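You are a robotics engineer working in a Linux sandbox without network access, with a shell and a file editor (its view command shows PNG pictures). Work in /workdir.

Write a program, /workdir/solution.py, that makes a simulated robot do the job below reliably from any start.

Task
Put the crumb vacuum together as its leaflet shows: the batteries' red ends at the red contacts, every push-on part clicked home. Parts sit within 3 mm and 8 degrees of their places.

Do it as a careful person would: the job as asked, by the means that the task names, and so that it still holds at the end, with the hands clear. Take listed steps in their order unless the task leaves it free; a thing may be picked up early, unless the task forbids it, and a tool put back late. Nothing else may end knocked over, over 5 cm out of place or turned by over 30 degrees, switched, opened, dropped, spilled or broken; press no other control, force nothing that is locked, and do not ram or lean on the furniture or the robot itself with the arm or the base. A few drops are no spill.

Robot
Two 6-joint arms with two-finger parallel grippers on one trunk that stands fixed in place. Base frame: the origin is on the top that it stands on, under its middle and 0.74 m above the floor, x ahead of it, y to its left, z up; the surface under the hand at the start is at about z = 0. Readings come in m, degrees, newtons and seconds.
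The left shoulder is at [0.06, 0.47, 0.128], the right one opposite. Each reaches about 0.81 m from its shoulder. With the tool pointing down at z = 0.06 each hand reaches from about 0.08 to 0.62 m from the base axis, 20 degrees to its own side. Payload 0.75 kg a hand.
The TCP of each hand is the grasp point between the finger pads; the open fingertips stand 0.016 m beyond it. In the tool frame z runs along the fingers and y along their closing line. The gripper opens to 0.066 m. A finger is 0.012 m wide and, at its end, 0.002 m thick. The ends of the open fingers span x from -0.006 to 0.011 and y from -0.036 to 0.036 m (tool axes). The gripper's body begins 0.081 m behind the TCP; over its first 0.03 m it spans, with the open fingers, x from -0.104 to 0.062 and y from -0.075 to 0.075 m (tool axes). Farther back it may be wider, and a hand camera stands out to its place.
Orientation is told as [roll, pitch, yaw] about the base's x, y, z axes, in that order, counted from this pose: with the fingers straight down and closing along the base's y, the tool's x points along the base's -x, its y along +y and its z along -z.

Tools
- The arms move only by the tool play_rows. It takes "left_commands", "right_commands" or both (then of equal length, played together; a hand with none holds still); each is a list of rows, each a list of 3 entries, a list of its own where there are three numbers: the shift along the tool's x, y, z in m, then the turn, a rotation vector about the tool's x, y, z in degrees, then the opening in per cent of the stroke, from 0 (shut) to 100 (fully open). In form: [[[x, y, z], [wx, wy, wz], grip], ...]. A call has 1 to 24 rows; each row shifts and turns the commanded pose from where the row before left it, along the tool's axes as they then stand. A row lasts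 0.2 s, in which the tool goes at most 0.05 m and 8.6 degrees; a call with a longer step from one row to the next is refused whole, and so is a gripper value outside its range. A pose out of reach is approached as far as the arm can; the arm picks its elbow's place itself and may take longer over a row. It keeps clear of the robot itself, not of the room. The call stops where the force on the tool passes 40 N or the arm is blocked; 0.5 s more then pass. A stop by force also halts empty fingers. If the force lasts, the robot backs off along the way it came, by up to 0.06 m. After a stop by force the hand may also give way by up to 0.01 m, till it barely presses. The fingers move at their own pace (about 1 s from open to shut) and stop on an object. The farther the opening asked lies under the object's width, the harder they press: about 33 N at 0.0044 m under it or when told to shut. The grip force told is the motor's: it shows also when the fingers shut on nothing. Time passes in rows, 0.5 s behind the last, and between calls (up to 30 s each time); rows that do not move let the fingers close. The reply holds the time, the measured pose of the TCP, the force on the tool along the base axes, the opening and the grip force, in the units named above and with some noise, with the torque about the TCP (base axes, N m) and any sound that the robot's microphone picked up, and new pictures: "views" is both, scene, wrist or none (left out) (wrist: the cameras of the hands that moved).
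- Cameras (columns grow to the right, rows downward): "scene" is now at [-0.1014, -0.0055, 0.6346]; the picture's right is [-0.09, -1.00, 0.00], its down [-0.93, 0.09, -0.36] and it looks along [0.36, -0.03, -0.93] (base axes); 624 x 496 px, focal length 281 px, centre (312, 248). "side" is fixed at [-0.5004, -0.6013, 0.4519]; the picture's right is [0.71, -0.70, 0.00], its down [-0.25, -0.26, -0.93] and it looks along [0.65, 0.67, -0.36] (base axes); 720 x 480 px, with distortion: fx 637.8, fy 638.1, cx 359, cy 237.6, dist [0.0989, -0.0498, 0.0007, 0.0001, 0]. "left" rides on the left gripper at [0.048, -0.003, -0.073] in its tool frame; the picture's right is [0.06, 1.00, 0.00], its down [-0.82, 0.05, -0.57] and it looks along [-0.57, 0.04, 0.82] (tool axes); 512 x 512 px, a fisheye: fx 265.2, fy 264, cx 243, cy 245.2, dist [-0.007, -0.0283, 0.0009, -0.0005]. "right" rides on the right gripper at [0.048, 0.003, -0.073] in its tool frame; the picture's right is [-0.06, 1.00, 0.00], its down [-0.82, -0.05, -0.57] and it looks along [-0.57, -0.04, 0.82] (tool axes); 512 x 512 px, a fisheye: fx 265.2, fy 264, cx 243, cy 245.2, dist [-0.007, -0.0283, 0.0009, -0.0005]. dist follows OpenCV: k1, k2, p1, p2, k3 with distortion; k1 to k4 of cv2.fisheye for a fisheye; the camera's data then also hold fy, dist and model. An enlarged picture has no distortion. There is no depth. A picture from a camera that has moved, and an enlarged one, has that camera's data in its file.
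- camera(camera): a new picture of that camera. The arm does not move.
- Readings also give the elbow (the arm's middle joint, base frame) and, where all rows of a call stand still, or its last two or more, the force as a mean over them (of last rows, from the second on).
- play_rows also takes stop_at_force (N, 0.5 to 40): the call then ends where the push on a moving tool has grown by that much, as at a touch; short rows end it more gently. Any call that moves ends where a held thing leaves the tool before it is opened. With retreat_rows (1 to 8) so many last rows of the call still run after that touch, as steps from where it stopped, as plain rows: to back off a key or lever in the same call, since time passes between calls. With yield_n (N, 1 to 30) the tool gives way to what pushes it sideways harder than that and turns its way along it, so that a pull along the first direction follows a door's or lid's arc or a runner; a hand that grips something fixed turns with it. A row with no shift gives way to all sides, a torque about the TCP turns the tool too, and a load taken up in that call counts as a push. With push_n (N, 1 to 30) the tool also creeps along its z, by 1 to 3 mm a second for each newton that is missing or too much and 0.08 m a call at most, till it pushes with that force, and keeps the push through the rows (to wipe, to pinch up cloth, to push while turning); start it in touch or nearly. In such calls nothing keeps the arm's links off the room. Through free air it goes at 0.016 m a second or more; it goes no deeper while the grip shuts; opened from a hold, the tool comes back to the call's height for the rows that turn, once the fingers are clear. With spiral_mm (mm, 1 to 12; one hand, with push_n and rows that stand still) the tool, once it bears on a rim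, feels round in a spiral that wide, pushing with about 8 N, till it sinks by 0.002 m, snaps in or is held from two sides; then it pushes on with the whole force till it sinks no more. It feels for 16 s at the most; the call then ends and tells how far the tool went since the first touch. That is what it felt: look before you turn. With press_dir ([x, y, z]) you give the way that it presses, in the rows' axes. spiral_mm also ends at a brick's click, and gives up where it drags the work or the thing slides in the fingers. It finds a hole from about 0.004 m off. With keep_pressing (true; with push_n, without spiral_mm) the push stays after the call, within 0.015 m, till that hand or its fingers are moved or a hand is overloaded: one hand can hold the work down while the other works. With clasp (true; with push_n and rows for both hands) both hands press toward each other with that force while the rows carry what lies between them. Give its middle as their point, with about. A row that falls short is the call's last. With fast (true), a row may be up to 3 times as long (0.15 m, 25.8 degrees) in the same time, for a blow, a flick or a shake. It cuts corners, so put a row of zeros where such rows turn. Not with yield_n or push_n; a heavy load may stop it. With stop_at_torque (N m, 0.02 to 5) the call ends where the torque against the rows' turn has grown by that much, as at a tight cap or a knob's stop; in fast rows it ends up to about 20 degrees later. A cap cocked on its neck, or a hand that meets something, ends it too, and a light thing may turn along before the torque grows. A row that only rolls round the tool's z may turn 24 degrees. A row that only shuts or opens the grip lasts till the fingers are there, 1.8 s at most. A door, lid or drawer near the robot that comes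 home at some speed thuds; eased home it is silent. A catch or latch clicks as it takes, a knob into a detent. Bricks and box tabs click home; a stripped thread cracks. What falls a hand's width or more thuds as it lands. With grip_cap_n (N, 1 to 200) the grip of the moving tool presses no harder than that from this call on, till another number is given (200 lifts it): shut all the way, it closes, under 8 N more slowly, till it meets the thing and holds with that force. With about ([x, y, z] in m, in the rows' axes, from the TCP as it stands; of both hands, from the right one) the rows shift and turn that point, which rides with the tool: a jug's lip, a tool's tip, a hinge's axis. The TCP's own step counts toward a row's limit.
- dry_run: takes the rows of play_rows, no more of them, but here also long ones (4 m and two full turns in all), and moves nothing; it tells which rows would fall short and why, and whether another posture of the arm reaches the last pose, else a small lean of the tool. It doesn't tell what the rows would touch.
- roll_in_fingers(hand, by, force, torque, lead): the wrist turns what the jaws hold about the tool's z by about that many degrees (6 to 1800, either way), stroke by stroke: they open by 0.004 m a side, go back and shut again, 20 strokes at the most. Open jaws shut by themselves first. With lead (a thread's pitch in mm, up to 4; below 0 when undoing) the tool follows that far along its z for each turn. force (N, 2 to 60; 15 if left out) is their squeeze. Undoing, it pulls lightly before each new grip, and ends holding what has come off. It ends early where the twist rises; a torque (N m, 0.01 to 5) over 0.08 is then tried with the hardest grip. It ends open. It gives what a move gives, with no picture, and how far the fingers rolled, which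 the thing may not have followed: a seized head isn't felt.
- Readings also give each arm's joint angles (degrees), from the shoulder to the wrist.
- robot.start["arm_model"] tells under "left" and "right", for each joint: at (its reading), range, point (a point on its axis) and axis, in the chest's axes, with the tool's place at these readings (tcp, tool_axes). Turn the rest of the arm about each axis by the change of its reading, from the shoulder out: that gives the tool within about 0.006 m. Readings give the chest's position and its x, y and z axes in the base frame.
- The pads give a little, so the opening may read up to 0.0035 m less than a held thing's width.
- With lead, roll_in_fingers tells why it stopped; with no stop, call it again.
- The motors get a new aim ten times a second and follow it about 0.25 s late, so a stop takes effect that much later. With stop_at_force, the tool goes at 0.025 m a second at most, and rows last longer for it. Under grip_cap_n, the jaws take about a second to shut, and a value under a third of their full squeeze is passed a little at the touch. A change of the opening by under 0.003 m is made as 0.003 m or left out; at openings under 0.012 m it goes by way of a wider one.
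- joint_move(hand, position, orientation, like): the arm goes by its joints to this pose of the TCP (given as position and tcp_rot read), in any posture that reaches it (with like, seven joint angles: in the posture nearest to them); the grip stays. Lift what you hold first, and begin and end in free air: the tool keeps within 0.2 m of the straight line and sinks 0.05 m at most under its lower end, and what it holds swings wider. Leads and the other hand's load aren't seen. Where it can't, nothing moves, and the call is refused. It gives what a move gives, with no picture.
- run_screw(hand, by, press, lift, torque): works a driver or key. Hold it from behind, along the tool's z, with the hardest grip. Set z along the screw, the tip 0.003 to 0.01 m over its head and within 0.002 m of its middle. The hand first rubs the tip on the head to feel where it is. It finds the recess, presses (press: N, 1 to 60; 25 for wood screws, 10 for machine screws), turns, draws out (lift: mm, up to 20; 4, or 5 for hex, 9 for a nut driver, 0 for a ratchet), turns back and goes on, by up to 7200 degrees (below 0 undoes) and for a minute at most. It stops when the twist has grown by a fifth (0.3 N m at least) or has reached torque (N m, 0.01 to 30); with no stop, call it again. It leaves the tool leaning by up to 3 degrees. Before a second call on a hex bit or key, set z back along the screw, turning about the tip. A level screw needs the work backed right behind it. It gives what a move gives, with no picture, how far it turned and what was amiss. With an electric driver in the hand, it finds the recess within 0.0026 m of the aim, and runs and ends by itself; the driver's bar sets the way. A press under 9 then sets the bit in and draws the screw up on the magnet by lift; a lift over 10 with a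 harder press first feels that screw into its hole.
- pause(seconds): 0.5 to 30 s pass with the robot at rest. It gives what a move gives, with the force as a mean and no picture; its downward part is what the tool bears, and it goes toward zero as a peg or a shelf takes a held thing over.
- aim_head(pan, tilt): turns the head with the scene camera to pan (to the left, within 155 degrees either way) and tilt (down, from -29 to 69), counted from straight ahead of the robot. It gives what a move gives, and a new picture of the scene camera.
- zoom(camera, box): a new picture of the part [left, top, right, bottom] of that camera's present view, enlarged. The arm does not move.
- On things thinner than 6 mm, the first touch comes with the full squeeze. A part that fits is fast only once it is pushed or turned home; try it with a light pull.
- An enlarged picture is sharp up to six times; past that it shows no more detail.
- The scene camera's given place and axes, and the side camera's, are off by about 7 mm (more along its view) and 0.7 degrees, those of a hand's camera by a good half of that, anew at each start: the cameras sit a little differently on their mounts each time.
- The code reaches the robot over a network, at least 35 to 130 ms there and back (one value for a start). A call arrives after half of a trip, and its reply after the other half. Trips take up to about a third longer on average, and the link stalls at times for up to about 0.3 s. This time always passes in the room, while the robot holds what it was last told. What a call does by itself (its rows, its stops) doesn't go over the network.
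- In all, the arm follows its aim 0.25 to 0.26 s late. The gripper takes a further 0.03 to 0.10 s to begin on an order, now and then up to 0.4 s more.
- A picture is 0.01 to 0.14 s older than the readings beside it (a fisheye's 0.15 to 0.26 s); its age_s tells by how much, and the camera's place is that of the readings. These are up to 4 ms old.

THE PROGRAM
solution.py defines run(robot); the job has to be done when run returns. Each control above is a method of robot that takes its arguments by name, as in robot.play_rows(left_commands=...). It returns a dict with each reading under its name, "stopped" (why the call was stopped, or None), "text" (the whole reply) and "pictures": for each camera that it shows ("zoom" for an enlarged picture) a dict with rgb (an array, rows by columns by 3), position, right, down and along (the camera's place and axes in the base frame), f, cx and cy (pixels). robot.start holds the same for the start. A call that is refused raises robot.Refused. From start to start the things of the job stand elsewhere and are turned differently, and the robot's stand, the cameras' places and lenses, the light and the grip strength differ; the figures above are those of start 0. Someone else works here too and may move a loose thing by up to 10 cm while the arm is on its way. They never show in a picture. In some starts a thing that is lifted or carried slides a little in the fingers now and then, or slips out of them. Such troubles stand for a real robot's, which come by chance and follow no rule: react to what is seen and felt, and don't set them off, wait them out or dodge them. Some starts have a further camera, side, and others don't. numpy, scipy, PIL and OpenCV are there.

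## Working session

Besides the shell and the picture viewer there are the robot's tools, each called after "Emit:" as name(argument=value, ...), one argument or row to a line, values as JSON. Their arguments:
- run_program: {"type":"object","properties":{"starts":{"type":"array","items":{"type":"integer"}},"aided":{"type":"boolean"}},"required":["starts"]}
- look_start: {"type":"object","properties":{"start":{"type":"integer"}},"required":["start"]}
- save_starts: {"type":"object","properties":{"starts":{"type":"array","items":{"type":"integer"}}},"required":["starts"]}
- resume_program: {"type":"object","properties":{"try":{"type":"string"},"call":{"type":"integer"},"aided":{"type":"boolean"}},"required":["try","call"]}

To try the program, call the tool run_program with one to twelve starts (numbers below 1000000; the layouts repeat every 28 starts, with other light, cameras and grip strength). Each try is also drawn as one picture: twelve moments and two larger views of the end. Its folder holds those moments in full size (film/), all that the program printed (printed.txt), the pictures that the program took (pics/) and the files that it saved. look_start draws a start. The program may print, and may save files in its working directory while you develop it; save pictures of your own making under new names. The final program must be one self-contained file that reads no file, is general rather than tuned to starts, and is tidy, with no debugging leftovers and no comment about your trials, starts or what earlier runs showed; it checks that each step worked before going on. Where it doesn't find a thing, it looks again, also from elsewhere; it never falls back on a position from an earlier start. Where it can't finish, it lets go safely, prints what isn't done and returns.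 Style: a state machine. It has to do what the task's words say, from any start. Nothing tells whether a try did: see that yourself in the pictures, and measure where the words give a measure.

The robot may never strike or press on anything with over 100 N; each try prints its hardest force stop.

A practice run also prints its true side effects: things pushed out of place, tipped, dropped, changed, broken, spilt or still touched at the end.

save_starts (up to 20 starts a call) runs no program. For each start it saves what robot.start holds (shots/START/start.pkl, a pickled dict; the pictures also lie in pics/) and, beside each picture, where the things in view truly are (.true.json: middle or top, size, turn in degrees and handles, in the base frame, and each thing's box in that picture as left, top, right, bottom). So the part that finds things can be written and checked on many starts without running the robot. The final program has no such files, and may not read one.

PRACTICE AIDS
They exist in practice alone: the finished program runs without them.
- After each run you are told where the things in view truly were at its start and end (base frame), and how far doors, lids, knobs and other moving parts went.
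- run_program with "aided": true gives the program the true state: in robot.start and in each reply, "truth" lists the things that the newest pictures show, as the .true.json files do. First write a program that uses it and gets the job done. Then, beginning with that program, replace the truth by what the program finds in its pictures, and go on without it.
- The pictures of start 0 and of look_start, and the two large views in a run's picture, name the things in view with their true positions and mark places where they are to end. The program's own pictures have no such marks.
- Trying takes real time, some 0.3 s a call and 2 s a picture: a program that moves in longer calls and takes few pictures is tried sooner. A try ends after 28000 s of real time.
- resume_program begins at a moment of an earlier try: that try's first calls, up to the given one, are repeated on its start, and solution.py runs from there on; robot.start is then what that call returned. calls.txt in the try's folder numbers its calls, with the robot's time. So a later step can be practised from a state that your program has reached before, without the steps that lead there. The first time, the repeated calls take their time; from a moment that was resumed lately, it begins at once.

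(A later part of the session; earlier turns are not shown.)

```bash
cd /workdir && cmp solution.py dev/final_v1.py && echo same && python3 -m py_compile solution.py && echo compiles && wc -l solution.py && grep -nE "open\(|pickle|truth|imwrite|\.save\(|np\.load|start [0-9]|trial|debug" solution.py; sed -n 1,60p solution.py
```

```text
same
compiles
1828 solution.py
866:    def open(self, opening):
899:            self.open(opening)
1346:        arm.open(self.step.width + (4 * MM if self.part.shape is BATTERY else 2 * FINGER_ROOM))
1597:        arm.open(step.width + 2 * FINGER_ROOM)
1601:        arm.open(step.width + 2 * FINGER_ROOM)
1643:        arm.open(step.width + 2 * FINGER_ROOM)
1728:        arm.open(step.span)
1777:            arm.open(arm.width + 6 * MM)
"""Puts the crumb vacuum together as its leaflet shows.

Parts are found by fitting edge models to camera pictures.  The head camera says
roughly where a part is; the hand cameras measure it against the fingers.  All
lengths are in metres and all poses are 4 x 4 matrices in the base frame.
"""
import contextlib
import copy
import itertools

import cv2
import numpy as np
from scipy.spatial import KDTree
from scipy.spatial.transform import Rotation

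MM = 0.001
UP = np.array([0.0, 0.0, 1.0])
TOOL_DOWN = np.diag([-1.0, 1.0, -1.0])


# ---------------------------------------------------------------- geometry

def unit(v):
    v = np.asarray(v, float)
    return v / np.maximum(np.linalg.norm(v, axis=-1, keepdims=True), 1e-12)


def pose(rotation=np.eye(3), position=(0, 0, 0)):
    T = np.eye(4)
    T[:3, :3], T[:3, 3] = rotation, position
    return T


def inverse(T):
    return pose(T[:3, :3].T, -T[:3, :3].T @ T[:3, 3])


def apply(T, points):
    return np.asarray(points, float) @ T[:3, :3].T + T[:3, 3]


def shift(x=0.0, y=0.0, z=0.0):
    return pose(position=(x, y, z))


def moved(T, offset):
    return pose(T[:3, :3], T[:3, 3] + offset)


def rotation_by(vector):
    """The rotation matrix of a rotation vector in radians."""
    return cv2.Rodrigues(np.asarray(vector, float))[0]


def rotation_vector(R):
    return Rotation.from_matrix(R).as_rotvec()


def nearest_rotation(M):
    u, _, vt = np.linalg.svd(M)
```

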